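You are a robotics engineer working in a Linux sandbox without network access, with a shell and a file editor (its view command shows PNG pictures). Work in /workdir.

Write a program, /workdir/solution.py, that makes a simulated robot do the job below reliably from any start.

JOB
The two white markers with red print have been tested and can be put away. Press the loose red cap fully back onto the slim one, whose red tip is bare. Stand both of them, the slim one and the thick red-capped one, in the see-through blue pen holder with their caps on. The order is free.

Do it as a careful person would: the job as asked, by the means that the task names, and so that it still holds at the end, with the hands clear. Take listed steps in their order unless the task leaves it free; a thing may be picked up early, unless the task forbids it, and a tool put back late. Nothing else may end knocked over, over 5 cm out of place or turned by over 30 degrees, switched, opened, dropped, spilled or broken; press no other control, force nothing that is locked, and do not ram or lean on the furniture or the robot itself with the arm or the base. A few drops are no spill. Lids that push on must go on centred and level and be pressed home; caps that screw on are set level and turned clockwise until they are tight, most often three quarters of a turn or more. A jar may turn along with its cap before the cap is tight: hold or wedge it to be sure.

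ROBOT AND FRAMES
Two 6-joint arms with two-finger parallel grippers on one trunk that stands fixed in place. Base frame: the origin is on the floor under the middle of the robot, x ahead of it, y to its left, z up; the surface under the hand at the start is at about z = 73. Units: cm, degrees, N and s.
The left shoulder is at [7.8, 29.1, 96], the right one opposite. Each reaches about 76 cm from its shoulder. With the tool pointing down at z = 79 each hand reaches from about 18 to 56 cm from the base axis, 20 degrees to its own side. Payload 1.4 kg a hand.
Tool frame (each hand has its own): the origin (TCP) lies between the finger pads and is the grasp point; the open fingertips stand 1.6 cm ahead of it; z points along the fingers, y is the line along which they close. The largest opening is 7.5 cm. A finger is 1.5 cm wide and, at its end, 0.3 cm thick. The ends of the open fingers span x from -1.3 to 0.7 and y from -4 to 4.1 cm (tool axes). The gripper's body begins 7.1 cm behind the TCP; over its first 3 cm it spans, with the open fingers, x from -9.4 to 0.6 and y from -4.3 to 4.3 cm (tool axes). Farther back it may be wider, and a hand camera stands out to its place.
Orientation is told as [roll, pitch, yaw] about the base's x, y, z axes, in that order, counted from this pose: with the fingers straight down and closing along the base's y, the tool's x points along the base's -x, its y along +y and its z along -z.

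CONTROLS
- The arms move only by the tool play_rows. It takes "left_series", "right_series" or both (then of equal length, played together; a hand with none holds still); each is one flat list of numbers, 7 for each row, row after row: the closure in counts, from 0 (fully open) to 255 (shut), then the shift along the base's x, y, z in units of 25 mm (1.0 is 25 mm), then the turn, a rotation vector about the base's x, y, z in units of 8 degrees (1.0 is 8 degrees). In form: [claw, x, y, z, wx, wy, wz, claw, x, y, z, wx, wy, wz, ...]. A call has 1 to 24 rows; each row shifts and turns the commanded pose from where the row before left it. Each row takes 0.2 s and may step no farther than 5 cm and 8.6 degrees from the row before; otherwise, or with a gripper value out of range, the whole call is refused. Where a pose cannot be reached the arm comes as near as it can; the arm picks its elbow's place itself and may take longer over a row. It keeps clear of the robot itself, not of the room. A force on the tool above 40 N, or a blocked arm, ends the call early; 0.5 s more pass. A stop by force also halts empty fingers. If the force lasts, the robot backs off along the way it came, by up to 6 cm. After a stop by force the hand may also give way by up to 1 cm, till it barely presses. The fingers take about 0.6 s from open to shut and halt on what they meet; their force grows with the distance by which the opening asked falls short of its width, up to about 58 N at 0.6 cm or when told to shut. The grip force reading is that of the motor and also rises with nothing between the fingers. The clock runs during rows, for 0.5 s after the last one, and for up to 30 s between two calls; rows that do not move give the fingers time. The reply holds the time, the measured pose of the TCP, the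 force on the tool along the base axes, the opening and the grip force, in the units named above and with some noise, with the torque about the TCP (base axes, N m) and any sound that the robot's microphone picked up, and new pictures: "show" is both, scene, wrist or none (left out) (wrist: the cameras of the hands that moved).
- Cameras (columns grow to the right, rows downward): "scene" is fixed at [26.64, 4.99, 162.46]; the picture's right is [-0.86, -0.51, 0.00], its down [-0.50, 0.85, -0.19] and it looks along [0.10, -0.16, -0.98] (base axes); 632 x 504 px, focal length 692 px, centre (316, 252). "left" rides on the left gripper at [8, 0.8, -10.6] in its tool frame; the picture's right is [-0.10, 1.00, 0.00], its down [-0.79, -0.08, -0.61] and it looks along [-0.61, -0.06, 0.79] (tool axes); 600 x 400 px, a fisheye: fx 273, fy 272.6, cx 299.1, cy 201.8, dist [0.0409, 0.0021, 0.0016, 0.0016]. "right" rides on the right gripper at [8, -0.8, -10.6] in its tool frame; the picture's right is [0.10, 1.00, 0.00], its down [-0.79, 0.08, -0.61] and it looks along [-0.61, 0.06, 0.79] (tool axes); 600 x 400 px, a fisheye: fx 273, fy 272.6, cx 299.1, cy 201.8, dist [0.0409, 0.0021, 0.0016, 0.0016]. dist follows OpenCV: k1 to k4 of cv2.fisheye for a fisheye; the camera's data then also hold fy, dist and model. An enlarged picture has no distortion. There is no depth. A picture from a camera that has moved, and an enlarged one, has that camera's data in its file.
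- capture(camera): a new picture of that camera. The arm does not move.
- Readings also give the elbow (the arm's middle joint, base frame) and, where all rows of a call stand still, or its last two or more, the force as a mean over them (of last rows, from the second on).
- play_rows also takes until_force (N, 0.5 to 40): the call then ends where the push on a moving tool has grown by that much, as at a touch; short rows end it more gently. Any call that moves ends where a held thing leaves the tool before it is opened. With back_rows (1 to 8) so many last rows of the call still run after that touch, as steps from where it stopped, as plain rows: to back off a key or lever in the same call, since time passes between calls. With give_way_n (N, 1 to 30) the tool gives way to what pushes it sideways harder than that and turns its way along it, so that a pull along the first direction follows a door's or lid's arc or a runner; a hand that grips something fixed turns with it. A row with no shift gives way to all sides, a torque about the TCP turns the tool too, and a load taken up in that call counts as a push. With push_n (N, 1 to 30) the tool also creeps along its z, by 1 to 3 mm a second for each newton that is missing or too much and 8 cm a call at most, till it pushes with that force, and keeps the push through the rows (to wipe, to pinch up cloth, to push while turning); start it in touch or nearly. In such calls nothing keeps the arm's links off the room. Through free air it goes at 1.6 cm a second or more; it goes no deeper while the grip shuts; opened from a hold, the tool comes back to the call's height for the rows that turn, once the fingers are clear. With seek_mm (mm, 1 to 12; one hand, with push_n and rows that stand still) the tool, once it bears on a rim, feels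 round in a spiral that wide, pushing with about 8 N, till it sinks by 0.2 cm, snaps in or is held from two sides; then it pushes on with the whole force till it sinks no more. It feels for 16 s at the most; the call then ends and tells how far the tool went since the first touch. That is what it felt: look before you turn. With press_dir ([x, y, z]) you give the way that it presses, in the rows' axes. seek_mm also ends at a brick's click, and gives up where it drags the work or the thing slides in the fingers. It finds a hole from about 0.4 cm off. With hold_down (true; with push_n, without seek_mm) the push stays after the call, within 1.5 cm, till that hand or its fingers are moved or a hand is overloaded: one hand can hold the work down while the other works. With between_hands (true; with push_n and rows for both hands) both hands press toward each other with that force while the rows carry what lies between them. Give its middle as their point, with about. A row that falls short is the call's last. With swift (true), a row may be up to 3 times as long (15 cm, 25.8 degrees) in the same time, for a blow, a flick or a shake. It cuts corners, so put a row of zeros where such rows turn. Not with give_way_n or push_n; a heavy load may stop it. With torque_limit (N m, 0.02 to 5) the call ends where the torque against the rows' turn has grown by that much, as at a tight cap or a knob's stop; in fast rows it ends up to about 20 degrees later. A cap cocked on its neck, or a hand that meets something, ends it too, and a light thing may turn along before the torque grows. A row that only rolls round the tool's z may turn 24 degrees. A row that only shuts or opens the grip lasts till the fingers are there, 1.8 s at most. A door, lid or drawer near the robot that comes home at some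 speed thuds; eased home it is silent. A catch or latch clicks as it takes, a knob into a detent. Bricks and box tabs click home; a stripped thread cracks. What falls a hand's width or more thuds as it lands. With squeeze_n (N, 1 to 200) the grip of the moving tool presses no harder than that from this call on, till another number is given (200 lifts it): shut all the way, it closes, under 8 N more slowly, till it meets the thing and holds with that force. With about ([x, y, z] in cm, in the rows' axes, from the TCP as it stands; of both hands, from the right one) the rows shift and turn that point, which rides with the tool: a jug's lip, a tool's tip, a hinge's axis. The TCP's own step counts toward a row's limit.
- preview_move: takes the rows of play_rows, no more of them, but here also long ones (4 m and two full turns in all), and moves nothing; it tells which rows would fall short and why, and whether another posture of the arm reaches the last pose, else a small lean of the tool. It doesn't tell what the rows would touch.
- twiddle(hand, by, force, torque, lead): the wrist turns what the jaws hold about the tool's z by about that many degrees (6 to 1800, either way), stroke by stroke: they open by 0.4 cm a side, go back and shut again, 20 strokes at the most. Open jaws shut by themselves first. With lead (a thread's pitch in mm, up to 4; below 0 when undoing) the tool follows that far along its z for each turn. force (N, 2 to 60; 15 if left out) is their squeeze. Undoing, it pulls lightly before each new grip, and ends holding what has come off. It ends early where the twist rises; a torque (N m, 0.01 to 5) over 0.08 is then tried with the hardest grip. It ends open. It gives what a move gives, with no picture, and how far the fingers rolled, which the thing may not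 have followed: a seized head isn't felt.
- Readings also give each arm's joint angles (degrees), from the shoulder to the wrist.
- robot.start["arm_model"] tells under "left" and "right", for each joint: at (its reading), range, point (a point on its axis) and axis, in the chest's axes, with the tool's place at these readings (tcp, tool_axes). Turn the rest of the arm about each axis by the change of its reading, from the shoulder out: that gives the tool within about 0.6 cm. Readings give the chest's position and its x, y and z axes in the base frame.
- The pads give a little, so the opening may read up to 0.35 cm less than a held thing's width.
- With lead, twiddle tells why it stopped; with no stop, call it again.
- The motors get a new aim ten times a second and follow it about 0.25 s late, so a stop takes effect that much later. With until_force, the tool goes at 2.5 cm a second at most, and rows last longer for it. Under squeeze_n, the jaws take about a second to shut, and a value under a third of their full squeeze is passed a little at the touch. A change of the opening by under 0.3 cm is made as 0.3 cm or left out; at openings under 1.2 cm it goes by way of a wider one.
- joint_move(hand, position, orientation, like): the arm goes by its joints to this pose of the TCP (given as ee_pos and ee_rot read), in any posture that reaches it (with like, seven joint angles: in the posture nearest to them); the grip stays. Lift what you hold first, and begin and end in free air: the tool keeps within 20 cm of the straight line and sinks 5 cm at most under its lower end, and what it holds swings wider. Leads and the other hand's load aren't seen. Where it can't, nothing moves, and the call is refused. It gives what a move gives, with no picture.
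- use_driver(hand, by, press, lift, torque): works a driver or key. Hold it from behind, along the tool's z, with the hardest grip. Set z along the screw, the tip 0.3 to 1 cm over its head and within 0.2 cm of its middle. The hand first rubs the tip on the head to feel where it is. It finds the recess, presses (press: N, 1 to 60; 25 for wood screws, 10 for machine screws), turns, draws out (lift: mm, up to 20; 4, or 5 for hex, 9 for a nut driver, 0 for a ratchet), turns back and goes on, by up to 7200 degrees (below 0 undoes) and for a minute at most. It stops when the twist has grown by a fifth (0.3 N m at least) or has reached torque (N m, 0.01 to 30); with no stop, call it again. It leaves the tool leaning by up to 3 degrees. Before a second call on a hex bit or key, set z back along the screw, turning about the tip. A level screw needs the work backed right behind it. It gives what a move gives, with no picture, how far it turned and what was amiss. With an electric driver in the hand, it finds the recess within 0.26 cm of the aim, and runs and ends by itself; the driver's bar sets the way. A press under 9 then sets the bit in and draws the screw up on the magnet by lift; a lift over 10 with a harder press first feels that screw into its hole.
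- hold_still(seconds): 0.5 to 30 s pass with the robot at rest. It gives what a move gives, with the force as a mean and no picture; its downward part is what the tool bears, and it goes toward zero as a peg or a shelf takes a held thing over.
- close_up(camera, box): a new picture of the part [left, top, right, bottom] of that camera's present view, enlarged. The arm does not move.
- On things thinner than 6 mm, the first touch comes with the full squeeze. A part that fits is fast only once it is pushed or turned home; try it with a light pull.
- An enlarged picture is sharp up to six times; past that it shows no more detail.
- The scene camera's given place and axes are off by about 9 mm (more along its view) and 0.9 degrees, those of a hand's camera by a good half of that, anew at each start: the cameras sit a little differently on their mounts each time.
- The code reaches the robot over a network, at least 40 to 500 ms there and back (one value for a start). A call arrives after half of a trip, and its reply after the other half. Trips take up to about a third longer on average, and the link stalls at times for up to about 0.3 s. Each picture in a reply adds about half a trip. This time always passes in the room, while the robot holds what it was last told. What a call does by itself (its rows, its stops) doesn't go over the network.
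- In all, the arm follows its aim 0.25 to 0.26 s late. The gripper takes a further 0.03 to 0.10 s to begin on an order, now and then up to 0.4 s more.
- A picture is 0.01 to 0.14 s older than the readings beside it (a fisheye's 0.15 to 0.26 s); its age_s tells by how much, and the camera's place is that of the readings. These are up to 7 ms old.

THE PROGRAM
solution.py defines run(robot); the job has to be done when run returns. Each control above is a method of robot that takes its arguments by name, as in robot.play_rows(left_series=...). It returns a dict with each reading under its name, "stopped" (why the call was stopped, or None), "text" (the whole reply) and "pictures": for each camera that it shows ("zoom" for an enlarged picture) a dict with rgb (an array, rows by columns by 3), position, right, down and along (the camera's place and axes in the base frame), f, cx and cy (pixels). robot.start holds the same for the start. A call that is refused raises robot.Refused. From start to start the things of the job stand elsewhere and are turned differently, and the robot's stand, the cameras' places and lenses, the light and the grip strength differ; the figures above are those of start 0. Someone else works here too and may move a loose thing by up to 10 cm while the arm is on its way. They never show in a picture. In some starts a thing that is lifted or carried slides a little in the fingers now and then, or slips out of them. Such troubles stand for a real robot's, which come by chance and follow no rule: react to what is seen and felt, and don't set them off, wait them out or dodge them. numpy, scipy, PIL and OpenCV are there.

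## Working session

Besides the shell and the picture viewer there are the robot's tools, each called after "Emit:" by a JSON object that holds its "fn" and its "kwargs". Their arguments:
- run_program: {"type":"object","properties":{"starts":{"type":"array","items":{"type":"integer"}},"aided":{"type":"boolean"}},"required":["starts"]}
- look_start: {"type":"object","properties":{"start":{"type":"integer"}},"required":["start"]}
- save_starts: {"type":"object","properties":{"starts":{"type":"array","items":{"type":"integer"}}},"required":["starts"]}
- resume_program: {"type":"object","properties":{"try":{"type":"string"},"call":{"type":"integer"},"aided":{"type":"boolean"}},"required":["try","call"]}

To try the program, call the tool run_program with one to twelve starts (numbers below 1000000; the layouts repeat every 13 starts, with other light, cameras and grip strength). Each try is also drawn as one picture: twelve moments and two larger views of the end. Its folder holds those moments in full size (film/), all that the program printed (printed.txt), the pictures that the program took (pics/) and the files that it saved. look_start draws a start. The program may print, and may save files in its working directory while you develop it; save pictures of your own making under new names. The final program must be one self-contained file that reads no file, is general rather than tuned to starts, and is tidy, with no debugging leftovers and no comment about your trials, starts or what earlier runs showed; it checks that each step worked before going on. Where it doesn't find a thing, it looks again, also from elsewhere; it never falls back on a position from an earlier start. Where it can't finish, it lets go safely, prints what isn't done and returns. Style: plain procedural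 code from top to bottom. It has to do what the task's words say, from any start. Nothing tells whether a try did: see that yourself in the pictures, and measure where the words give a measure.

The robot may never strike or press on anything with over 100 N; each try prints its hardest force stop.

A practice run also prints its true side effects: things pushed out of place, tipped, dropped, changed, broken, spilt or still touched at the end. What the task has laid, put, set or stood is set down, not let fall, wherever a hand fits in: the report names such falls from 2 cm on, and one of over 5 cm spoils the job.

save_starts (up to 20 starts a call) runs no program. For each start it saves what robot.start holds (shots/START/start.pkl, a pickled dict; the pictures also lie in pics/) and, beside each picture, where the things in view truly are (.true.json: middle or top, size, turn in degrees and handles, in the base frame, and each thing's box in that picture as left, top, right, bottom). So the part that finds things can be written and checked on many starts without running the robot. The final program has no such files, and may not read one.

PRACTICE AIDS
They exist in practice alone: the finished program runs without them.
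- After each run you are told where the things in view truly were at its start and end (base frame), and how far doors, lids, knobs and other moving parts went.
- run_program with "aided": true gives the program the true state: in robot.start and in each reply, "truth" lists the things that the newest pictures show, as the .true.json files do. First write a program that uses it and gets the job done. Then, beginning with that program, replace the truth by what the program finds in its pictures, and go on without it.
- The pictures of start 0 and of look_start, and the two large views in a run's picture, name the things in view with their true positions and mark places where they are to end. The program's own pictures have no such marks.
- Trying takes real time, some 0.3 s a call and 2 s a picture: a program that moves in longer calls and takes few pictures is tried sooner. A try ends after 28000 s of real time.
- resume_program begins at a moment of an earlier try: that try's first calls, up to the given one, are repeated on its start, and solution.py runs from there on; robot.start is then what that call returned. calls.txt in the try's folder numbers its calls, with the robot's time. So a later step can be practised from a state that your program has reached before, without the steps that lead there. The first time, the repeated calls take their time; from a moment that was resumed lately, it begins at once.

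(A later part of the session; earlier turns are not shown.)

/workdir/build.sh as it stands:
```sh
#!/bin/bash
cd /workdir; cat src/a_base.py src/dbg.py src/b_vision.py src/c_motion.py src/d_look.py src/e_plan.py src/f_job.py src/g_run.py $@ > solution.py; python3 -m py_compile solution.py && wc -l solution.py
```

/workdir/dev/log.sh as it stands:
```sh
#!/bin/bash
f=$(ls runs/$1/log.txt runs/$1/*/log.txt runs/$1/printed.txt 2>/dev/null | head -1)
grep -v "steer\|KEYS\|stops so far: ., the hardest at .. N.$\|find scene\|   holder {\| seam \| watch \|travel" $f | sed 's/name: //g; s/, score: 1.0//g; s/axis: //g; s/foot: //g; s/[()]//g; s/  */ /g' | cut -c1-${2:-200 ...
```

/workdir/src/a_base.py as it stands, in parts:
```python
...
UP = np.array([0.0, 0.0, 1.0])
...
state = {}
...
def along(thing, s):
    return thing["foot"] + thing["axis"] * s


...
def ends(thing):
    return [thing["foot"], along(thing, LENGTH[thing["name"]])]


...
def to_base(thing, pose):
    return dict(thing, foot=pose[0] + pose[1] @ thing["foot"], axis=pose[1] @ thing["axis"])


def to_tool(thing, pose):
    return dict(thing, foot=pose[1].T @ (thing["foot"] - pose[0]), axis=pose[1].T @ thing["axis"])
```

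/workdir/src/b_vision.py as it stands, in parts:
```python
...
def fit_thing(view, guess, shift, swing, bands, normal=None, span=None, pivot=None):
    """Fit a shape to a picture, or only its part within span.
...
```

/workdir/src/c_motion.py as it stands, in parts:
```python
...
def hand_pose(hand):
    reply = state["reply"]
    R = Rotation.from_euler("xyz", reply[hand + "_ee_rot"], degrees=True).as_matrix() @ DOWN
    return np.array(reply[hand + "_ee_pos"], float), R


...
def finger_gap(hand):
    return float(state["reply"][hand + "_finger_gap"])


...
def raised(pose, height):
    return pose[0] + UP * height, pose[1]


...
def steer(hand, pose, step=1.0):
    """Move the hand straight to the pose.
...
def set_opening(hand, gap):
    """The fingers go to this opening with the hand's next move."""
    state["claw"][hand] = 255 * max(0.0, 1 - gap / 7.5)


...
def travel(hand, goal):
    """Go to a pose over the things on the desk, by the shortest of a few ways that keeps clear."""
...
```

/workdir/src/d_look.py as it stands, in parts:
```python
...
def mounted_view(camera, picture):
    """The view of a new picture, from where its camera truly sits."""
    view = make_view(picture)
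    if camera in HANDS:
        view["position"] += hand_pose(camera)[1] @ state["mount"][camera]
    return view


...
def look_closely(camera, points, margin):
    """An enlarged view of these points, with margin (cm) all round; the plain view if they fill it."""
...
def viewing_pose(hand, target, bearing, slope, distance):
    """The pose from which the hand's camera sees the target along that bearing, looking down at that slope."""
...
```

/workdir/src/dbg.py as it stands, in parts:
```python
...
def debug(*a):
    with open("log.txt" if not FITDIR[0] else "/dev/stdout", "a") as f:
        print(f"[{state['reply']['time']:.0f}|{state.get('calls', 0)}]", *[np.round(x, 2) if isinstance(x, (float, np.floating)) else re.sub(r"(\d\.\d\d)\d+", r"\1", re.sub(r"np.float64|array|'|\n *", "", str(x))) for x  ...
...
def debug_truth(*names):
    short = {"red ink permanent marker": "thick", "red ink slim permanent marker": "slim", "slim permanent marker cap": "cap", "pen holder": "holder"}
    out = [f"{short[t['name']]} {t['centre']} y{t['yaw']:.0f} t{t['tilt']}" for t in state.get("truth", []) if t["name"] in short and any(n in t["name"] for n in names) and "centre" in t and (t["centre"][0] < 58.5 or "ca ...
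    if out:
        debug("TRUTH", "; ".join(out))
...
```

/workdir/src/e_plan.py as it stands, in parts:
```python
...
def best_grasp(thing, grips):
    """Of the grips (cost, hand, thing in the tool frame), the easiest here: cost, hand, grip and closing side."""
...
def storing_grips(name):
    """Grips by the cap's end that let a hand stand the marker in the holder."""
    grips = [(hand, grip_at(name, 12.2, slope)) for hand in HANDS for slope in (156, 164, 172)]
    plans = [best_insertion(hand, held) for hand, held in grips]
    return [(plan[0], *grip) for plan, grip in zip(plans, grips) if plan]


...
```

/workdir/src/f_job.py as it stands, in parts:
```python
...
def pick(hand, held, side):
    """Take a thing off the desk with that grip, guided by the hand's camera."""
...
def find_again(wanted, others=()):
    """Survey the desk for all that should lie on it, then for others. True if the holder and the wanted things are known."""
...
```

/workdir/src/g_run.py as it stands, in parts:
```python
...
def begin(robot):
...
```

View /workdir/runs/024_start402/film.png

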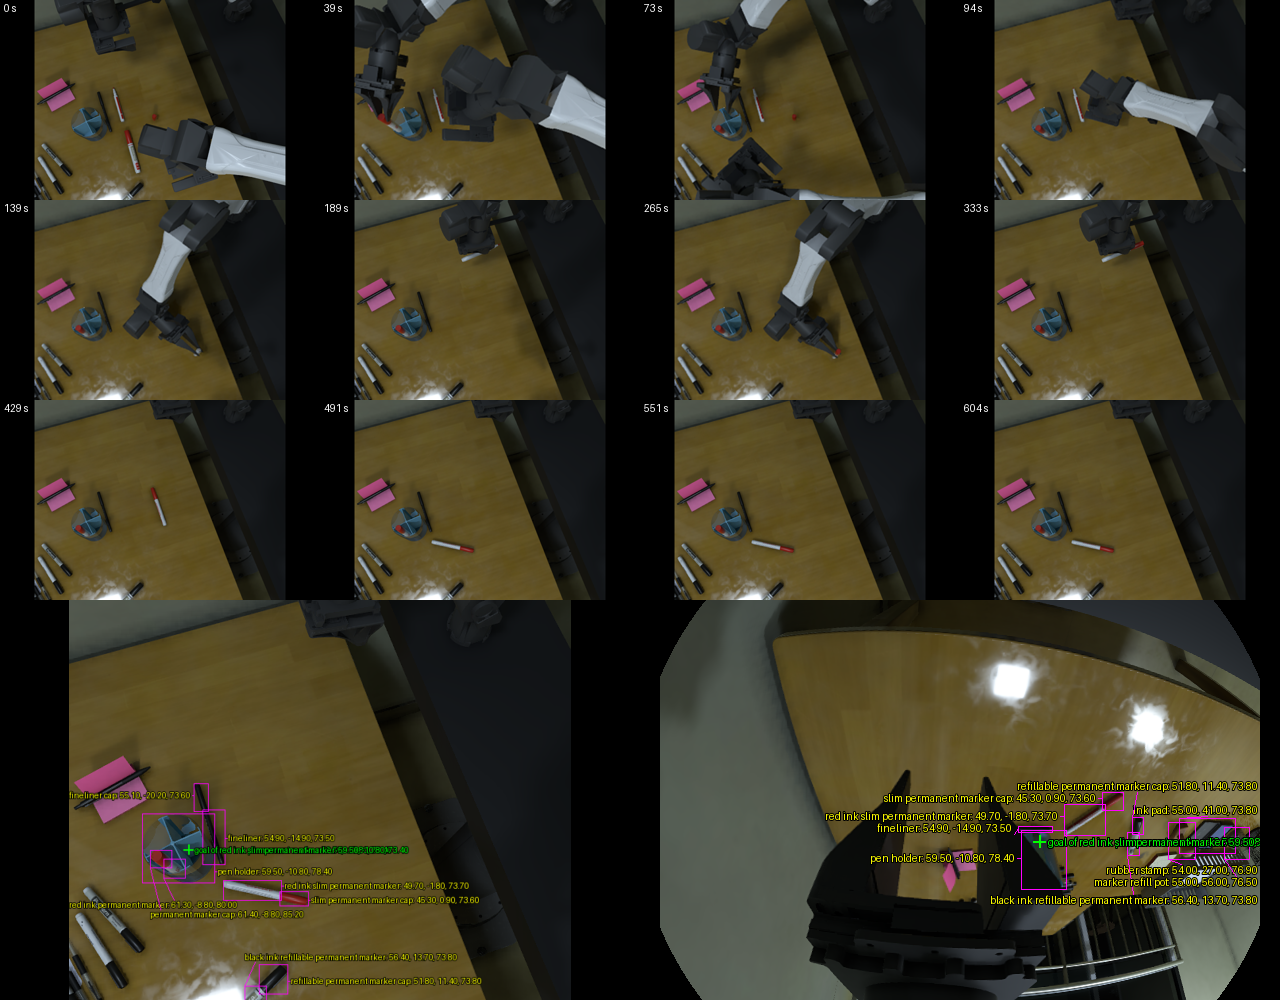

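```bash
cd /workdir && dev/log.sh 024_start403 220 | grep -v "stops so far\| sight \| widths \|   find " | awk -F'[|\\]]' '$2>=0 && $2<=215' | head -120
```

```text
[0|0] mount [-0.17 -0.12 0.89] 0.51
[0|0] mount [-0.08 -0.05 -0.38] 0.46
[4|7] SURVEY [56.6 -6.67 83.9 ] [thick mid [46.23 -0.4 73.85] axis [-0.01 -1. 0. ] score 0.94, bare mid [ 46.5 -17.04 73.65] axis [-0. -1. 0.] score 0.96, cap mid [36.44 -8.43 75.15] axis [0. 0. 1.] score 0.94]
[4|7] TRUTH thick [44.8, 0.4, 73.8] y179 t90; slim [45.0, -16.6, 73.6] y180 t90; cap [34.9, -8.0, 75.1] y180 t0; holder [55.2, -6.3, 78.4] y-153 t0
[4|7] take thick 2.53, right, {thick, [10.85, 0. , 5.96], [-0.91, 0. , -0.41]}, [ 0.99, -0.01, 0.16]
[10|9] pick thick mid [44.53 0.57 73.93] axis [ 0.02 -1. -0. ] score 0.93 at [46.24 -6. 82.4 ]
[12|11] pick thick mid [44.4 0.65 73.86] axis [ 0.02 -1. -0. ] score 0.83 at [44.33 -4.64 77.91]
[18|18] touch 0.3
[20|19] gap 1.69
[21|20] STOP stopped in row 5 right hand: the held thing left the tool; the commanded pose is now the measured one
[21|20] TEXT [stopped in row 5 right hand: the held thing left the tool; the commanded pose is now the measured one]
[21|20] DROPPED right
[21|20] FAILED store_marker thick,
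[25|26] SURVEY [56.6 -6.67 83.9 ] [thick mid [47.34 -0.54 73.85] axis [ 0.05 -1. 0. ] score 0.92, bare mid [ 46.5 -17.05 73.65] axis [-0. -1. 0.] score 0.96, cap mid [36.44 -8.43 75.15] axis [0. 0. 1.] score 0.94]
[25|26] TRUTH thick [45.9, 0.3, 73.8] y-178 t90; slim [45.0, -16.6, 73.6] y180 t90; cap [34.9, -8.0, 75.1] y180 t0; holder [55.2, -6.3, 78.4] y-153 t0
[25|26] take thick 2.97, right, {thick, [10.85, 0. , 5.96], [-0.91, 0. , -0.41]}, [0.99, 0.05, 0.16]
[31|28] pick thick mid [45.71 0.35 73.88] axis [ 0.08 -1. -0. ] score 0.93 at [47.96 -6.02 82.66]
[33|30] pick thick mid [45.5 0.52 73.88] axis [ 0.08 -1. 0. ] score 0.84 at [45.82 -5.06 78.07]
[39|36] touch 0.32
[40|37] gap 1.63
[42|38] STOP stopped in row 5 right hand: the held thing left the tool; the commanded pose is now the measured one
[42|38] TEXT [stopped in row 5 right hand: the held thing left the tool; the commanded pose is now the measured one]
[42|38] DROPPED right
[42|38] FAILED store_marker thick,
[46|44] SURVEY [56.67 -6.64 83.9 ] [thick mid [48.7 -0.66 73.85] axis [ 0.09 -1. 0. ] score 0.85, bare mid [ 46.5 -17.05 73.65] axis [-0. -1. 0.] score 0.96, cap mid [36.44 -8.43 75.15] axis [0. 0. 1.] score 0.94]
[46|44] TRUTH thick [47.2, 0.2, 73.8] y5 t90; slim [45.0, -16.6, 73.6] y180 t90; cap [34.9, -8.0, 75.1] y180 t0; holder [55.3, -6.3, 78.4] y-153 t0
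[46|44] take thick 5.37, right, {thick, [11.43, 0. , 4.36], [-0.96, 0. , -0.28]}, [0.95, 0.09, 0.29]
[51|46] pick thick mid [47.07 0.25 73.82] axis [ 0.13 -0.99 0.01] score 0.87 at [50.61 -5.46 84.89]
[53|48] pick thick mid [46.65 0.06 73.42] axis [ 0.12 -0.99 0.01] score 0.79 at [52.13 -3.09 84.09]
[56|49] STOP stopped in row 7 right hand: the arm was blocked hand on something outside; the commanded pose is now the measured one
[56|49] TEXT [stopped in row 7 right hand: the arm was blocked hand on something outside; the commanded pose is now the measured one]
[56|49] FAILED store_marker thick,
[60|55] SURVEY [61.58 -1.73 83.9 ] [thick mid [48.69 -0.67 73.85] axis [ 0.1 -1. 0. ] score 0.85, bare mid [ 46.5 -17.05 73.65] axis [-0. -1. 0.] score 0.96, cap mid [36.45 -8.43 75.15] axis [0. 0. 1.] score 0.94]
[60|55] TRUTH thick [47.2, 0.2, 73.8] y6 t90; slim [45.0, -16.6, 73.6] y180 t90; cap [34.9, -8.0, 75.1] y180 t0
[60|55] take thick 2.23, right, {thick, [11.78, 0. , 2.7 ], [-0.99, 0. , -0.14]}, [1. , 0.1, 0. ]
[65|57] pick thick mid [47.22 0.18 73.77] axis [ 0.13 -0.99 -0. ] score 0.96 at [53.49 -3.86 87.9 ]
[68|59] pick thick mid [46.87 0.35 73.7 ] axis [ 0.13 -0.99 0. ] score 0.76 at [46.78 -5.28 79.17]
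[70|61] FAILED store_marker thick,
[74|67] SURVEY [61.58 -1.72 83.9 ] [thick mid [48.69 -0.67 73.85] axis [ 0.1 -1. 0. ] score 0.85, bare mid [ 46.5 -17.05 73.65] axis [-0. -1. 0.] score 0.96, cap mid [36.44 -8.44 75.15] axis [0. 0. 1.] score 0.94]
[74|67] TRUTH thick [47.2, 0.2, 73.8] y6 t90; slim [45.0, -16.6, 73.6] y180 t90; cap [34.9, -8.0, 75.1] y180 t0
[74|67] take thick 2.21, right, {thick, [11.78, 0. , 2.7 ], [-0.99, 0. , -0.14]}, [1. , 0.1, 0. ]
[80|69] pick thick mid [47.27 0.21 73.78] axis [ 0.13 -0.99 -0. ] score 0.95 at [53.49 -3.83 88.13]
[82|71] pick thick mid [46.86 0.38 73.72] axis [ 0.13 -0.99 0. ] score 0.78 at [46.96 -5.42 79.02]
[84|73] FAILED store_marker thick,
[88|79] SURVEY [61.58 -1.72 83.9 ] [thick mid [48.69 -0.67 73.85] axis [ 0.1 -1. 0. ] score 0.86, bare mid [ 46.5 -17.05 73.65] axis [-0. -1. 0.] score 0.96, cap mid [36.44 -8.44 75.15] axis [0. 0. 1.] score 0.94]
[88|79] TRUTH thick [47.2, 0.2, 73.8] y6 t90; slim [45.0, -16.6, 73.6] y180 t90; cap [34.9, -8.0, 75.1] y180 t0
[88|79] take thick 2.15, right, {thick, [11.43, 0. , 4.36], [-0.96, 0. , -0.28]}, [1. , 0.1, 0. ]
[93|81] pick thick mid [47.26 0.22 73.75] axis [ 0.13 -0.99 0. ] score 0.95 at [53.35 -3.98 87.87]
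[96|83] pick thick mid [46.84 0.35 73.72] axis [ 0.13 -0.99 0. ] score 0.80 at [47.14 -5.5 79.08]
[98|85] FAILED store_marker thick,
[102|91] SURVEY [61.58 -1.72 83.9 ] [thick mid [48.69 -0.67 73.85] axis [ 0.1 -1. 0. ] score 0.85, bare mid [ 46.5 -17.05 73.65] axis [-0. -1. 0.] score 0.96, cap mid [36.44 -8.42 75.15] axis [0. 0. 1.] score 0.94]
[102|91] TRUTH thick [47.2, 0.2, 73.8] y6 t90; slim [45.0, -16.6, 73.6] y180 t90; cap [34.9, -8.0, 75.1] y180 t0
[102|91] take cap 0.00, left, {cap, [0.75, 0. , 3.6 ], [-0.37, 0. , -0.93]}, [0.87, 0.5 , 0. ]
[108|93] pick cap mid [ 34.71 -10.67 75.13] axis [0.01 0.04 1. ] score 0.89 at [36.11 -7.6 83.96]
[110|95] pick cap mid [ 34.67 -10.45 75.38] axis [0.03 0.02 1. ] score 0.84 at [34.37 -9.68 79.73]
[120|102] gap 0.0
[123|104] FAILED cap_marker 
[127|110] SURVEY [61.58 -1.72 83.9 ] [thick mid [48.69 -0.67 73.85] axis [ 0.1 -1. 0. ] score 0.85, bare mid [ 46.5 -17.05 73.65] axis [-0. -1. 0.] score 0.96, cap mid [34.59 -7.2 73.66] axis [-0.83 0.56 0. ] score 0.94]
[127|110] TRUTH thick [47.2, 0.2, 73.8] y6 t90; slim [45.0, -16.6, 73.6] y180 t90; cap [33.2, -6.8, 73.6] y-124 t90
[127|110] take cap None
[127|110] stage cap 0.03, right, {cap, [-3.09, 0. , 1. ], [ 1., 0., -0.]}, [0.56, 0.83, 0. ]
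[131|112] pick cap mid [33.51 -6.28 73.25] axis [-0.84 0.54 -0. ] score 0.98 at [38.16 -4.69 87.62]
[134|114] pick cap mid [33.21 -6.06 73.44] axis [-0.84 0.54 -0.01] score 0.81 at [32.24 -7.57 78.85]
[137|116] FAILED cap_marker 
[140|122] SURVEY [61.58 -1.73 83.9 ] [thick mid [48.69 -0.67 73.85] axis [ 0.1 -1. 0. ] score 0.85, bare mid [ 46.5 -17.05 73.65] axis [-0. -1. 0.] score 0.96, cap mid [34.59 -7.19 73.66] axis [-0.83 0.56 0. ] score 0.94
[140|122] TRUTH thick [47.2, 0.2, 73.8] y6 t90; slim [45.0, -16.6, 73.6] y180 t90; cap [33.2, -6.8, 73.6] y-124 t90
[140|122] take cap None
[140|122] stage cap 0.08, left, {cap, [-2.45, 0. , 1. ], [ 1., 0., -0.]}, [0.56, 0.83, 0. ]
[146|124] pick cap mid [32.68 -8.81 73.6 ] axis [-0.81 0.59 -0. ] score 0.93 at [34.58 -7.07 82.57]
[148|126] pick cap mid [32.59 -8.57 73.62] axis [-0.81 0.58 -0. ] score 0.89 at [32.47 -8.49 77.45]
[155|134] touch 0.36
[157|135] gap 1.25
[158|137] grip left {cap, [-2.45, 0. , 1. ], [ 1., 0., -0.]} -> {cap, [-0.1 , -0.06, 1.05], [ 1., 0., -0.], score: 0.80} gap 1.25
[158|137] put down 0.82
[169|145] set down -0.15
[173|148] FAILED cap_marker 
[177|154] SURVEY [61.58 -1.72 83.9 ] [thick mid [48.69 -0.67 73.85] axis [ 0.1 -1. 0. ] score 0.85, bare mid [ 46.5 -17.05 73.65] axis [-0. -1. 0.] score 0.96, cap mid [33.87 0.93 73.66] axis [0.47 0.88 0. ] score 0.95]
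[177|154] TRUTH thick [47.2, 0.2, 73.8] y6 t90; slim [45.0, -16.6, 73.6] y180 t90; cap [32.5, 1.4, 73.6] y151 t90
[177|154] take cap 0.73, left, {cap, [2.45, 0. , 3. ], [-0.81, 0. , -0.59]}, [-0.88, 0.47, 0. ]
[182|156] pick cap mid [32.24 0.15 74.19] axis [0.51 0.86 0. ] score 0.95 at [35. 2.75 82.08]
[184|158] pick cap mid [32.07 0.39 74.28] axis [0.5 0.86 0. ] score 0.96 at [33.01 1.32 78.19]
[190|165] touch 0.31
[192|166] gap 1.25
[193|168] grip left {cap, [2.45, 0. , 3. ], [-0.81, 0. , -0.59]} -> {cap, [2.23, 0.08, 2.84], [-0.81, -0. , -0.59], score: 0.95} gap 1.25
[193|168] put down 0.51
[209|177] set down 0.97
[213|180] FAILED cap_marker 
[217|186] SURVEY [61.58 -1.72 83.9 ] [thick mid [48.69 -0.67 73.85] axis [ 0.1 -1. 0. ] score 0.86, bare mid [ 46.5 -17.05 73.65] axis [-0. -1. 0.] score 0.96, cap mid [34.48 -1.02 75.15] axis [0. 0. 1.] score 0.94]
[217|186] TRUTH thick [47.2, 0.2, 73.8] y6 t90; slim [45.0, -16.6, 73.6] y180 t90; cap [33.1, -0.7, 75.1] y-145 t0
[217|186] take cap 0.08, left, {cap, [0.75, 0. , 3.6 ], [-0.37, 0. , -0.93]}, [-0.77, 0.64, 0. ]
[222|188] pick cap mid [32.28 -2.39 74.97] axis [-0.01 0.03 1. ] score 0.91 at [33.92 -1.25 83.99]
[224|190] pick cap mid [32.03 -2.16 75.15] axis [0. 0.03 1. ] score 0.86 at [32. -2.72 79.28]
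[231|194] gap 1.29
[233|196] grip left {cap, [0.75, 0. , 3.6 ], [-0.37, 0. , -0.93]} -> {cap, [0.55, 0.03, 3.13], [-0.37, -0. , -0.93], score: 0.81} gap 1.29
[236|197] take bare 0.03, right, {bare, [-7.35, 0. , 3.57], [ 0.94, 0. , -0.34]}, [-1., 0., 0.]
[239|198] TEXT [right hand out of reach, approached as far as the arm can: row 11 row 11: joint 4 at its end 1 is at the shoulder; short by 2.8 cm and 8.0 degrees]
[239|198] FAILED cap_marker 
[242|203] SURVEY [61.58 -1.72 83.9 ] [thick mid [48.69 -0.67 73.85] axis [ 0.1 -1. 0. ] score 0.86, bare mid [ 46.5 -17.05 73.65] axis [-0. -1. 0.] score 0.96]
[242|203] TRUTH thick [47.2, 0.2, 73.8] y6 t90; slim [45.0, -16.6, 73.6] y180 t90; cap [31.4, 24.6, 86.6] y166 t18; holder [60.1, -1.4, 78.4] y-156 t0
[242|203] take bare 0.03, right, {bare, [-7.35, 0. , 3.57], [ 0.94, 0. , -0.34]}, [-1., 0., 0.]
[246|205] pick bare mid [ 45.28 -16.02 73.59] axis [ 0.03 -1. 0.01] score 0.96 at [ 48.32 -16.9 81.64]
[248|207] pick bare mid [ 45.29 -15.86 73.94] axis [ 0.02 -1. 0.01] score 0.90 at [ 44.28 -18.17 78.39]
```

View /workdir/runs/024_start403/film.png

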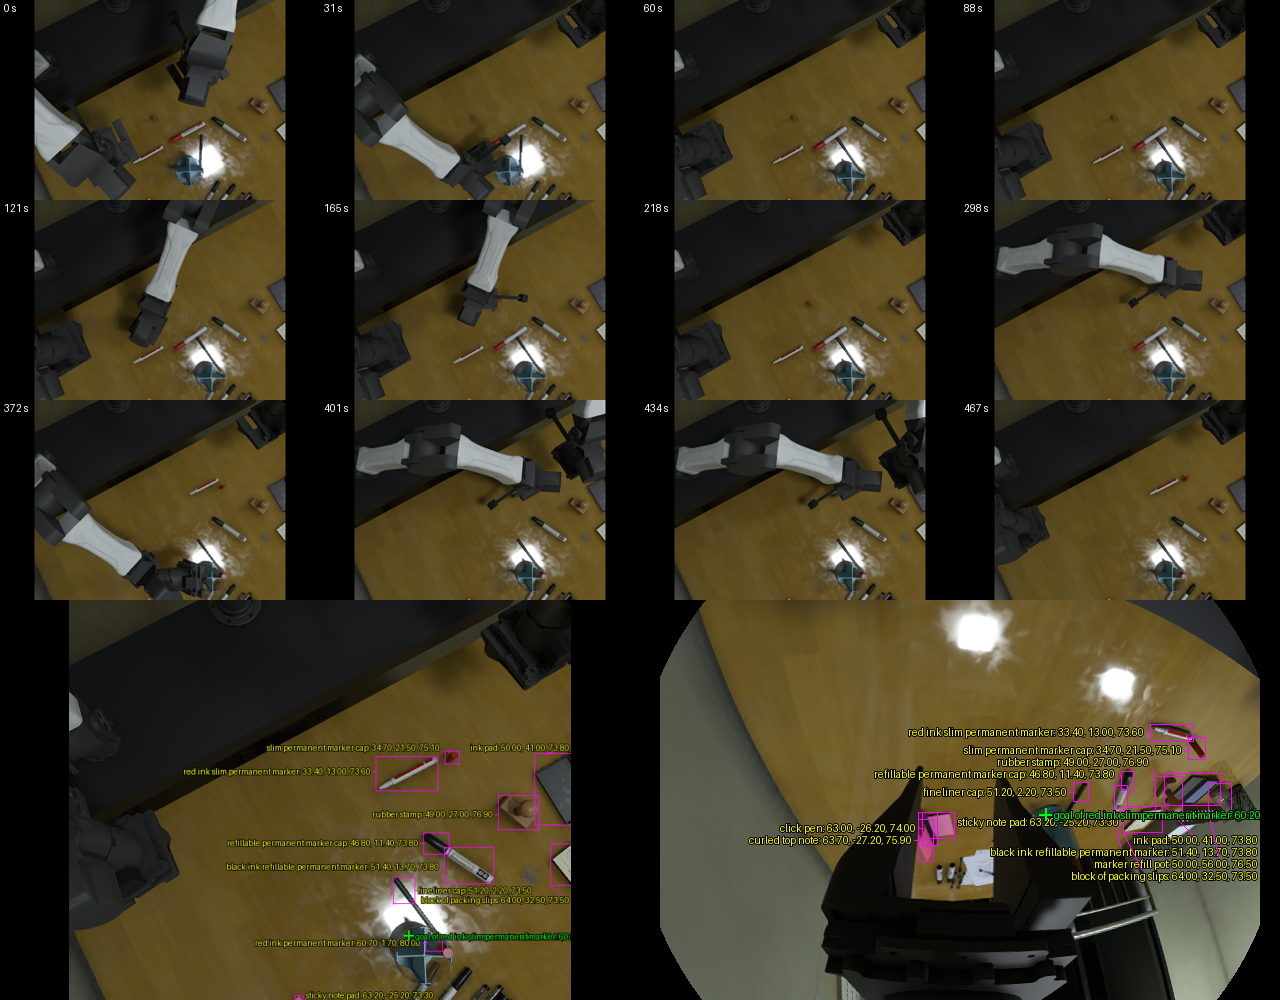

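```bash
cd /workdir && grep "steer\|STOP\|travel" runs/024_start403/log.txt | awk -F'[|\\]]' '$2>=7 && $2<=75' | sed 's/  */ /g' | cut -c1-200; grep -n "stop" /workdir/NOTES* 2>/dev/null | head; ls /workdir /workdir/dev
```

```text
[4|7] travel right [46.02 -5.81 81.87] rows 14 spare 0.3
[12|10] steer r by [-1.77 1.16 -4.45] off [-0.14 0.2 -0.04] 0.5 lag [-0.25 0.14 -0.44] w [0.2 0.9 0.7 0.5 0. 0. ] Fz 1.7
[13|12] steer r by [ 0.02 -0.13 -1.53] off [0.03 0.21 0.16] 0.6 lag [-0.29 -0.07 -0.61] w [0.2 0.8 0. 0.8 0.5 0. ] Fz 2.4
[14|13] steer r by [-0.03 -0.21 -0.16] off [-0.02 -0.12 -0.06] 0.4 lag [-0.21 -0.04 -0.54] w [0.1 0.8 0. 1.1 0.5 0.1] Fz 0.4
[15|14] steer r by [ 0.02 0.12 -0.4 ] off [-0.2 -0.04 -0.11] 0.6 lag [-0.08 0.06 -0.48] w [0.1 0.8 0. 1.6 0.5 0.1] Fz 0.9
[15|15] steer r by [ 0.2 0.04 -0.4 ] off [0.08 0.15 0.05] 0.4 lag [-0.16 -0.09 -0.53] w [0. 0.8 0.1 1.2 0.5 0.1] Fz 2.7
[16|16] steer r by [-0.08 -0.15 -0.4 ] off [ 0.1 -0.02 0.21] 0.6 lag [-0.27 -0.07 -0.73] w [0. 1.2 0. 0.6 0.5 0.1] Fz 2.8
[17|17] steer r by [-0.1 0.02 -0.4 ] off [0.07 0.03 0.35] 0.4 lag [-0.54 -0.18 -1.16] w [0.1 1.6 0. 0.4 0. 0. ] Fz 4.4
[18|18] steer r by [-0.07 -0.03 -0.4 ] off [0.03 0.11 0.36] 0.5 lag [-0.44 -0.23 -1.47] w [0.2 2. 0. 0. 0. 0.1] Fz 6.9
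[21|20] STOP stopped in row 5 (right hand): the held thing left the tool; the commanded pose is now the measured one
[21|20] travel right [ 25. -30. 95.] rows 15 spare 0.3
[25|26] travel right [47.44 -5.95 81.87] rows 13 spare 0.3
[33|29] steer r by [-2. 0.96 -4.77] off [-0.14 0. 0.18] 0.4 lag [-0.53 0.14 -0.88] w [0.2 1.3 0. 0.9 0.4 0. ] Fz 2.9
[34|31] steer r by [-0.04 0.18 -1.66] off [-0.2 -0.07 -0.18] 0.7 lag [-0.33 0.12 -0.77] w [0.2 1.2 0.2 1. 0.5 0.3] Fz 0.6
[35|32] steer r by [0.2 0.07 0.18] off [ 0.06 0.05 -0.02] 0.2 lag [-0. 0.22 0.15] w [0.2 1.3 0.2 0.8 0.6 0.5] Fz -1.2
[36|33] steer r by [-0.06 -0.05 -0.4 ] off [0.07 0.04 0.07] 0.3 lag [-0.62 -0.03 -0.98] w [0.2 1.4 0.1 0.5 0.5 0.5] Fz 3.0
[37|34] steer r by [-0.07 -0.04 -0.4 ] off [-0.29 -0.06 -0.33] 0.7 lag [-0.27 0.05 -0.6 ] w [0.2 1. 0.1 0. 0.5 0.4] Fz 2.7
[38|35] steer r by [ 0.29 0.06 -0.4 ] off [0.2 0.02 0.32] 0.5 lag [-0.4 -0.05 -0.92] w [0.1 1.4 0.1 0. 0.6 0.5] Fz 4.7
[39|36] steer r by [-0.2 -0.02 -0.4 ] off [0.14 0.12 0.38] 0.5 lag [-0.65 -0.09 -1.33] w [0.1 1.8 0.1 0. 0.6 0.6] Fz 3.3
[42|38] STOP stopped in row 5 (right hand): the held thing left the tool; the commanded pose is now the measured one
[42|38] travel right [ 25. -30. 95.] rows 14 spare 0.3
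[46|44] travel right [48.89 -5.93 81.85] rows 13 spare 0.3
[53|47] steer r by [-3.19 0.45 -7.05] off [4.71 1.92 6.25] 14.4 lag [-6.82 -2.62 -9.05] w [0.9 4.9 2.2 0. 0. 0. ] Fz 15.5
[56|49] STOP stopped in row 7 (right hand): the arm was blocked (hand on something outside); the commanded pose is now the measured one
[56|49] travel right [ 25. -30. 95.] rows 14 spare 0.26
[60|55] travel right [49.19 -5.76 81.88] rows 13 spare 0.3
[68|58] steer r by [ -5.63 -1.03 -10.11] off [-1.08 -0.39 1.38] 0.7 lag [-4.42 -1.96 -6. ] w [0.6 5.6 0. 1.1 0. 0.5] Fz 2.7
[69|60] steer r by [ 0.74 0.56 -2.93] off [-0.47 -0.23 -0.26] 0.4 lag [-4.31 -1.9 -5.85] w [0.5 6.2 0. 0.2 0.2 0.6] Fz 1.2
[70|61] steer r by [0.47 0.23 0.26] off [ 0.01 -0.32 -0.33] 0.5 lag [-4.15 -1.95 -5.59] w [0.3 5.9 0.1 0.3 0.4 0.6] Fz 0.9
[70|61] travel right [ 25. -30. 95.] rows 16 spare 0.3
[74|67] travel right [49.19 -5.76 81.88] rows 13 spare 0.3
[82|70] steer r by [ -5.57 -1.04 -10.33] off [-0.96 -0.55 1.22] 0.6 lag [-4.49 -2.05 -6.07] w [0.2 5.5 0. 0.7 0. 0.7] Fz 2.0
[83|72] steer r by [ 0.57 0.73 -2.76] off [-0.51 -0.4 -0.22] 0.4 lag [-4.32 -1.83 -5.94] w [0.3 6.4 0. 0. 0.3 0.7] Fz 1.5
[84|73] steer r by [0.51 0.4 0.22] off [-0.15 -0.03 -0.4 ] 0.2 lag [-4.15 -1.8 -5.65] w [0.2 6.2 0.5 0.6 0.5 0.7] Fz 1.4
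[84|73] travel right [ 25. -30. 95.] rows 16 spare 0.3
/workdir:
__pycache__
build.sh
dev
pics
runs
shots
solution.py
src
src_bak1
start0

/workdir/dev:
a.png
arms.py
arms2.py
b.png
bycall.py
camerr.py
cappose.py
cappose2.py
clear.py
e1.py
e2.py
e3.py
e4.py
e5.py
e6.py
edges.py
faults.py
fing.py
fiterr.py
guard.py
lib0.py
log.sh
m0.png
m1.png
m2.png
maps.py
mont.py
pic.py
plan.py
prof.py
rect.py
refit.py
res.py
sub.py
sum.py
t1.py
t10.py
t11.py
t2.py
t20.py
t21.py
t22.py
t23.py
t24.py
t25.py
t26.py
t27.py
t28.py
t29.py
t3.py
t30.py
t31.py
t32.py
t33.py
t34.py
t4.py
t5.py
t6.py
t7.py
t8.py
t9.py
touch.py
x1.py
x2.py
```

```bash
cd /workdir && cat > dev/grips.py <<'E'
import re,glob,sys,numpy as np
for f in sorted(sum([glob.glob(f'/workdir/runs/{p}*/log.txt') for p in sys.argv[1:]],[])):
    L=open(f).read().split('\n'); last={}
    for l in L:
        nums=lambda s:np.array([float(x) for x in re.findall(r'-?\d+\.\d*',s)])
        if re.search(r'\] (take|stage) \w+ \(',l): last={'side':nums(l)[-3:],'cost':nums(l.split(']',1)[1])[0],'name':l.split()[2]}
        elif '   touch' in l: last['touch']=l.split()[-1]
        elif '   gap' in l: last['gap']=l.split()[-1]
        elif 'DROPPED' in l: print(f.split('/')[-2],last,'DROPPED')
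        elif '   grip' in l and 'done' not in last:
            last['done']=1
            a,b=l.split('->'); a=nums(a.split('{')[1]); b=nums(b)
            s=(np.array([-0.3,0,1])-a[:3])@a[3:6]; s2=(np.array([-0.3,0,1])-b[:3])@b[3:6]
            p=b[:3]+s2*b[3:6]
            print(f.split('/')[-2],f"{last['name']:6s} cost {last['cost']:.1f} roll {np.degrees(np.arcsin(last['side'][2])):4.0f} slope {np.degrees(np.arctan2(-a[5],a[3])):4.0f} {np.degrees(np.arctan2(-b[5],b[3])):4.0f} touch {last.get('touch')} gap {last.get('gap')} s {s:.1f} {s2:.1f} at {np.round(p,2)} score {b[6]}")
E
python3 dev/grips.py 024 | sort -k2,2 -s
```

```text
024_start400 bare   cost 4.1 roll  -17 slope   20   21 touch 0.86 gap 1.11 s 7.5 7.2 at [-0.3   0.16  1.1 ] score 0.51
024_start401 bare   cost 0.7 roll   -9 slope   20   20 touch 0.48 gap 1.13 s 7.5 7.5 at [-0.28  0.09  1.06] score 0.52
024_start402 bare   cost 1.0 roll   -9 slope   20   24 touch 0.86 gap 1.16 s 7.5 7.6 at [-0.29  0.1   1.1 ] score 0.63
024_start403 bare   cost 0.0 roll    0 slope   20   20 touch 0.01 gap 1.12 s 7.5 7.2 at [-0.26  0.08  1.11] score 0.63
024_start404 bare   cost 1.4 roll   -9 slope   20   22 touch 0.8 gap 1.12 s 7.5 7.3 at [-0.25  0.06  1.09] score 0.6
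024_start405 bare   cost 1.8 roll   -9 slope   20   20 touch 0.15 gap 1.12 s 7.5 7.2 at [-0.21  0.13  1.09] score 0.49
024_start406 bare   cost 0.5 roll    0 slope   20   20 touch 0.22 gap 1.12 s 7.5 7.3 at [-0.23 -0.04  1.07] score 0.61
024_start407 bare   cost 0.6 roll   -9 slope   20   20 touch 0.38 gap 1.13 s 7.5 7.1 at [-0.28 -0.02  1.07] score 0.65
024_start408 bare   cost 0.3 roll    0 slope   20   19 touch 0.14 gap 1.15 s 7.5 7.2 at [-0.33  0.14  1.07] score 0.74
024_start410 bare   cost 0.4 roll    0 slope   20   20 touch 0.29 gap 1.13 s 7.5 7.3 at [-0.22  0.08  1.08] score 0.64
024_start411 bare   cost 1.3 roll   -9 slope   20   20 touch 0.48 gap 1.15 s 7.5 7.5 at [-0.25  0.12  0.99] score 0.61
024_start412 bare   cost 0.3 roll    0 slope   20   22 touch 0.46 gap 1.14 s 7.5 7.4 at [-0.25  0.09  1.1 ] score 0.51
024_start400 cap    cost 0.0 roll    0 slope  112  112 touch None gap 1.38 s 2.8 2.8 at [-0.29 -0.05  0.99] score 0.93
024_start401 cap    cost 0.0 roll    0 slope  112  112 touch None gap 1.42 s 2.8 2.7 at [-0.29  0.07  0.99] score 0.92
024_start402 cap    cost 0.0 roll    0 slope  112  112 touch None gap 1.26 s 2.8 2.6 at [-0.3   0.01  0.99] score 0.91
024_start402 cap    cost 0.2 roll    0 slope   20   20 touch 0.29 gap 1.33 s 2.8 2.1 at [-0.3  -0.11  0.99] score 0.67
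024_start403 cap    cost 0.1 roll    0 slope    0    0 touch 0.36 gap 1.25 s 2.2 -0.2 at [-0.3  -0.06  1.05] score 0.8
024_start403 cap    cost 0.7 roll    0 slope  144  144 touch 0.31 gap 1.25 s 3.4 3.1 at [-0.31  0.08  0.99] score 0.95
024_start403 cap    cost 0.1 roll    0 slope  112  112 touch None gap 1.29 s 2.8 2.3 at [-0.3   0.03  1.  ] score 0.81
024_start403 cap    cost 0.2 roll    0 slope  112  112 touch None gap 1.37 s 2.8 2.6 at [-0.29 -0.04  0.99] score 0.83
024_start404 cap    cost 0.1 roll    0 slope  112  112 touch None gap 1.25 s 2.8 2.5 at [-0.3  -0.01  0.99] score 0.75
024_start405 cap    cost 0.5 roll    0 slope  112  112 touch None gap 1.43 s 2.8 2.5 at [-0.3   0.07  0.99] score 0.91
024_start406 cap    cost 0.1 roll    0 slope  112  112 touch None gap 1.37 s 2.8 2.4 at [-0.3  -0.02  1.  ] score 0.92
024_start407 cap    cost 0.0 roll    0 slope  112  112 touch None gap 1.25 s 2.8 3.4 at [-0.27 -0.06  0.98] score 0.89
024_start408 cap    cost 0.0 roll    0 slope  112  112 touch None gap 1.26 s 2.8 1.7 at [-0.31  0.01  1.  ] score 0.62
024_start410 cap    cost 0.0 roll    0 slope  112  112 touch None gap 1.39 s 2.8 3.0 at [-0.29  0.01  0.99] score 0.92
024_start411 cap    cost 0.0 roll    0 slope  112  112 touch None gap 1.39 s 2.8 2.3 at [-0.3   0.03  1.  ] score 0.88
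024_start412 cap    cost 0.0 roll    0 slope  112  112 touch None gap 1.41 s 2.8 2.7 at [-0.29  0.03  0.99] score 0.87
024_start400 slim   cost 1.1 roll    0 slope  156  156 touch 0.04 gap 1.26 s 12.2 12.2 at [-0.23  0.14  0.96] score 0.79
024_start401 slim   cost 1.1 roll    0 slope  164  164 touch 0.12 gap 1.25 s 12.2 12.3 at [-0.29  0.03  0.95] score 0.84
024_start404 slim   cost 1.7 roll    0 slope  164  164 touch 0.2 gap 1.38 s 12.2 12.2 at [-0.29  0.06  0.96] score 0.72
024_start405 slim   cost 1.5 roll    0 slope  164  164 touch 0.57 gap 1.43 s 12.2 12.1 at [-0.25 -0.06  1.04] score 0.76
024_start406 slim   cost 1.3 roll    0 slope  164  164 touch 0.05 gap 1.37 s 12.2 12.4 at [-0.29  0.02  0.97] score 0.84
024_start407 slim   cost 1.1 roll    0 slope  156  156 touch 0.14 gap 1.25 s 12.2 12.0 at [-0.24 -0.01  0.97] score 0.8
024_start408 slim   cost 1.1 roll    0 slope  156  156 touch 0.28 gap 1.3 s 12.2 12.2 at [-0.19 -0.    1.09] score 0.83
024_start410 slim   cost 1.1 roll    0 slope  156  156 touch 0.15 gap 1.34 s 12.2 12.1 at [-0.24  0.02  0.98] score 0.81
024_start411 slim   cost 1.1 roll    0 slope  156  156 touch -0.15 gap 1.25 s 12.2 12.0 at [-0.24 -0.11  0.98] score 0.76
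024_start412 slim   cost 1.1 roll    0 slope  156  155 touch -0.05 gap 1.25 s 12.2 12.6 at [-0.29  0.06  0.84] score 0.84
024_start400 thick  cost 3.1 roll    9 slope  156  155 touch 0.37 gap 1.71 s 12.2 12.2 at [-0.59  0.18  1.5 ] score 0.75
024_start401 thick  cost 3.1 roll   17 slope  172  174 touch 0.91 gap 1.71 s 12.2 12.1 at [-0.23  0.09  1.23] score 0.62
024_start402 thick  cost 2.8 roll    9 slope  156  157 touch 0.46 gap 1.72 s 12.2 12.3 at [-0.36  0.08  1.17] score 0.79
024_start403 thick  cost 1.4 roll    0 slope  156  156 touch 0.05 gap 1.79 s 12.2 12.3 at [-0.25 -0.06  0.99] score 0.84
024_start404 thick  cost 3.8 roll   17 slope  164  164 touch 0.66 gap 1.73 s 12.2 12.1 at [-0.47  0.13  1.58] score 0.74
024_start405 thick  cost 3.5 roll    9 slope  164  165 touch 0.6 gap 1.69 s 12.2 12.1 at [-0.43 -0.06  1.1 ] score 0.73
024_start406 thick  cost 2.4 roll    9 slope  164  164 touch 0.23 gap 1.71 s 12.2 12.3 at [-0.29  0.01  0.97] score 0.81
024_start407 thick  cost 2.2 roll    9 slope  156  154 touch 0.53 gap 1.72 s 12.2 11.9 at [-0.45  0.05  1.45] score 0.72
024_start408 thick  cost 2.2 roll    9 slope  156  157 touch 0.48 gap 1.7 s 12.2 12.0 at [-0.34  0.03  1.13] score 0.79
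024_start410 thick  cost 1.8 roll    9 slope  164  164 touch 0.28 gap 1.72 s 12.2 12.4 at [-0.25 -0.03  1.06] score 0.83
024_start411 thick  cost 3.5 roll    9 slope  156  157 touch 0.52 gap 1.69 s 12.2 12.2 at [-0.41  0.01  1.06] score 0.71
024_start412 thick  cost 2.0 roll    9 slope  172  173 touch 0.48 gap 1.71 s 12.2 12.2 at [-0.28 -0.02  1.09] score 0.75
024_start403 {'side': array([ 0.99, -0.01,  0.16]), 'cost': np.float64(2.53), 'name': 'thick', 'touch': '0.3', 'gap': '1.69'} DROPPED
024_start403 {'side': array([0.99, 0.05, 0.16]), 'cost': np.float64(2.97), 'name': 'thick', 'touch': '0.32', 'gap': '1.63'} DROPPED
```

```bash
cd /workdir && head -30 dev/x2.py; sed -n 1,30p runs/024_start403/calls.txt | cut -c1-160; ls runs/024_start403 | grep -v "fit_\|arg_" | head -20
```

```text
def run(robot):
    begin(robot)
    if not attempt(4, take_marker_and_cap):
        return
    for n in range(3):
        state["failures"] = n
        plan = best_capping()
        debug("capping", plan)
        if not (plan and stand_marker(*plan[1:3])):
            return
        debug_save("align", plan=plan)
        marker = bring_cap(plan[3])
        way = marker and thread_cap(marker)
        snapped = way is not None and press_cap(way)
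        debug("RESULT", snapped)
        rise("left", 5.5, 1.0)
        if not (holding("cap") and holding("bare")):
            return
        park("left")
        park("right")
1 2.4 s play_rows
2 3.8 s play_rows
3 3.9 s capture
4 4.1 s close_up
5 4.8 s close_up
6 5.5 s close_up
7 5.8 s close_up
8 9.7 s play_rows
9 9.8 s close_up
10 11.6 s play_rows
11 11.7 s close_up
12 12.9 s play_rows
13 13.8 s play_rows
14 14.6 s play_rows
15 15.4 s play_rows
16 16.2 s play_rows
17 17.2 s play_rows
18 18.2 s play_rows
19 19.8 s play_rows
20 21.4 s play_rows
21 25.0 s play_rows
22 25.1 s capture
23 25.2 s close_up
24 26.0 s close_up
25 26.7 s close_up
26 27.1 s close_up
27 30.7 s play_rows
28 30.8 s close_up
29 32.6 s play_rows
30 32.7 s close_up
calls.txt
film
film.png
log.txt
pics
printed.txt
solution.py
state_280_insert.pkl
```

```bash
cd /workdir && cat > dev/x3.py <<'E'


_grip = grip
def snap(tag):
    r = state["robot"].capture(camera="left"); v = mounted_view("left", r["pictures"]["left"])
    p = hand_pose("right")[0]
    v = look_closely("left", [p - UP], 5.5)
    cv2.imwrite(f"x_{tag}.jpg", np.clip(v["rgb"][:, :, ::-1] * 1.6, 0, 255).astype(np.uint8))
    g = to_base(state["H"], hand_pose("right"))
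    v = look_closely("right", ends(g), 2)
    fit = fit_thing(v, g, [0.6, 0.25, 0.5], [1.5, 2], [0.4, 0.2, 0.1, 0.05], hand_pose("right")[1][:, 1])
    t = to_tool(fit, hand_pose("right"))
    debug(tag, hand_pose("right")[0], "gap", finger_gap("right"), "F", state["reply"]["right_ft_force"], "in tool", along(t, 12.2), t["axis"], t["score"])
    debug_truth("red ink permanent")
def grip(hand, gap, squeeze=200):
    if gap == 0:
        snap("0touch")
    _grip(hand, gap, squeeze)
    if gap == 0:
        snap("1shut")
        for i in range(4):
            steer(hand, raised(hand_pose(hand), 0.5))
            snap(f"{i+2}lift")
        raise SystemExit
def run(robot):
    begin(robot)
    find_again(["thick"])
    t = state["things"]["thick"]
    grasp = best_grasp(t, storing_grips("thick"))
    debug(grasp); state["H"] = grasp[2]
    set_opening("left", 7.5)
    for b, s, d in [(-80, 22, 28), (-70, 25, 28), (-60, 28, 26), (-50, 30, 26)]:
        if travel("left", viewing_pose("left", along(t, 12.2), b, s, d)):
            break
    try:
        pick(*grasp[1:])
    except SystemExit:
        pass
E
./build.sh dev/x3.py
```

```text
1686 solution.py
```

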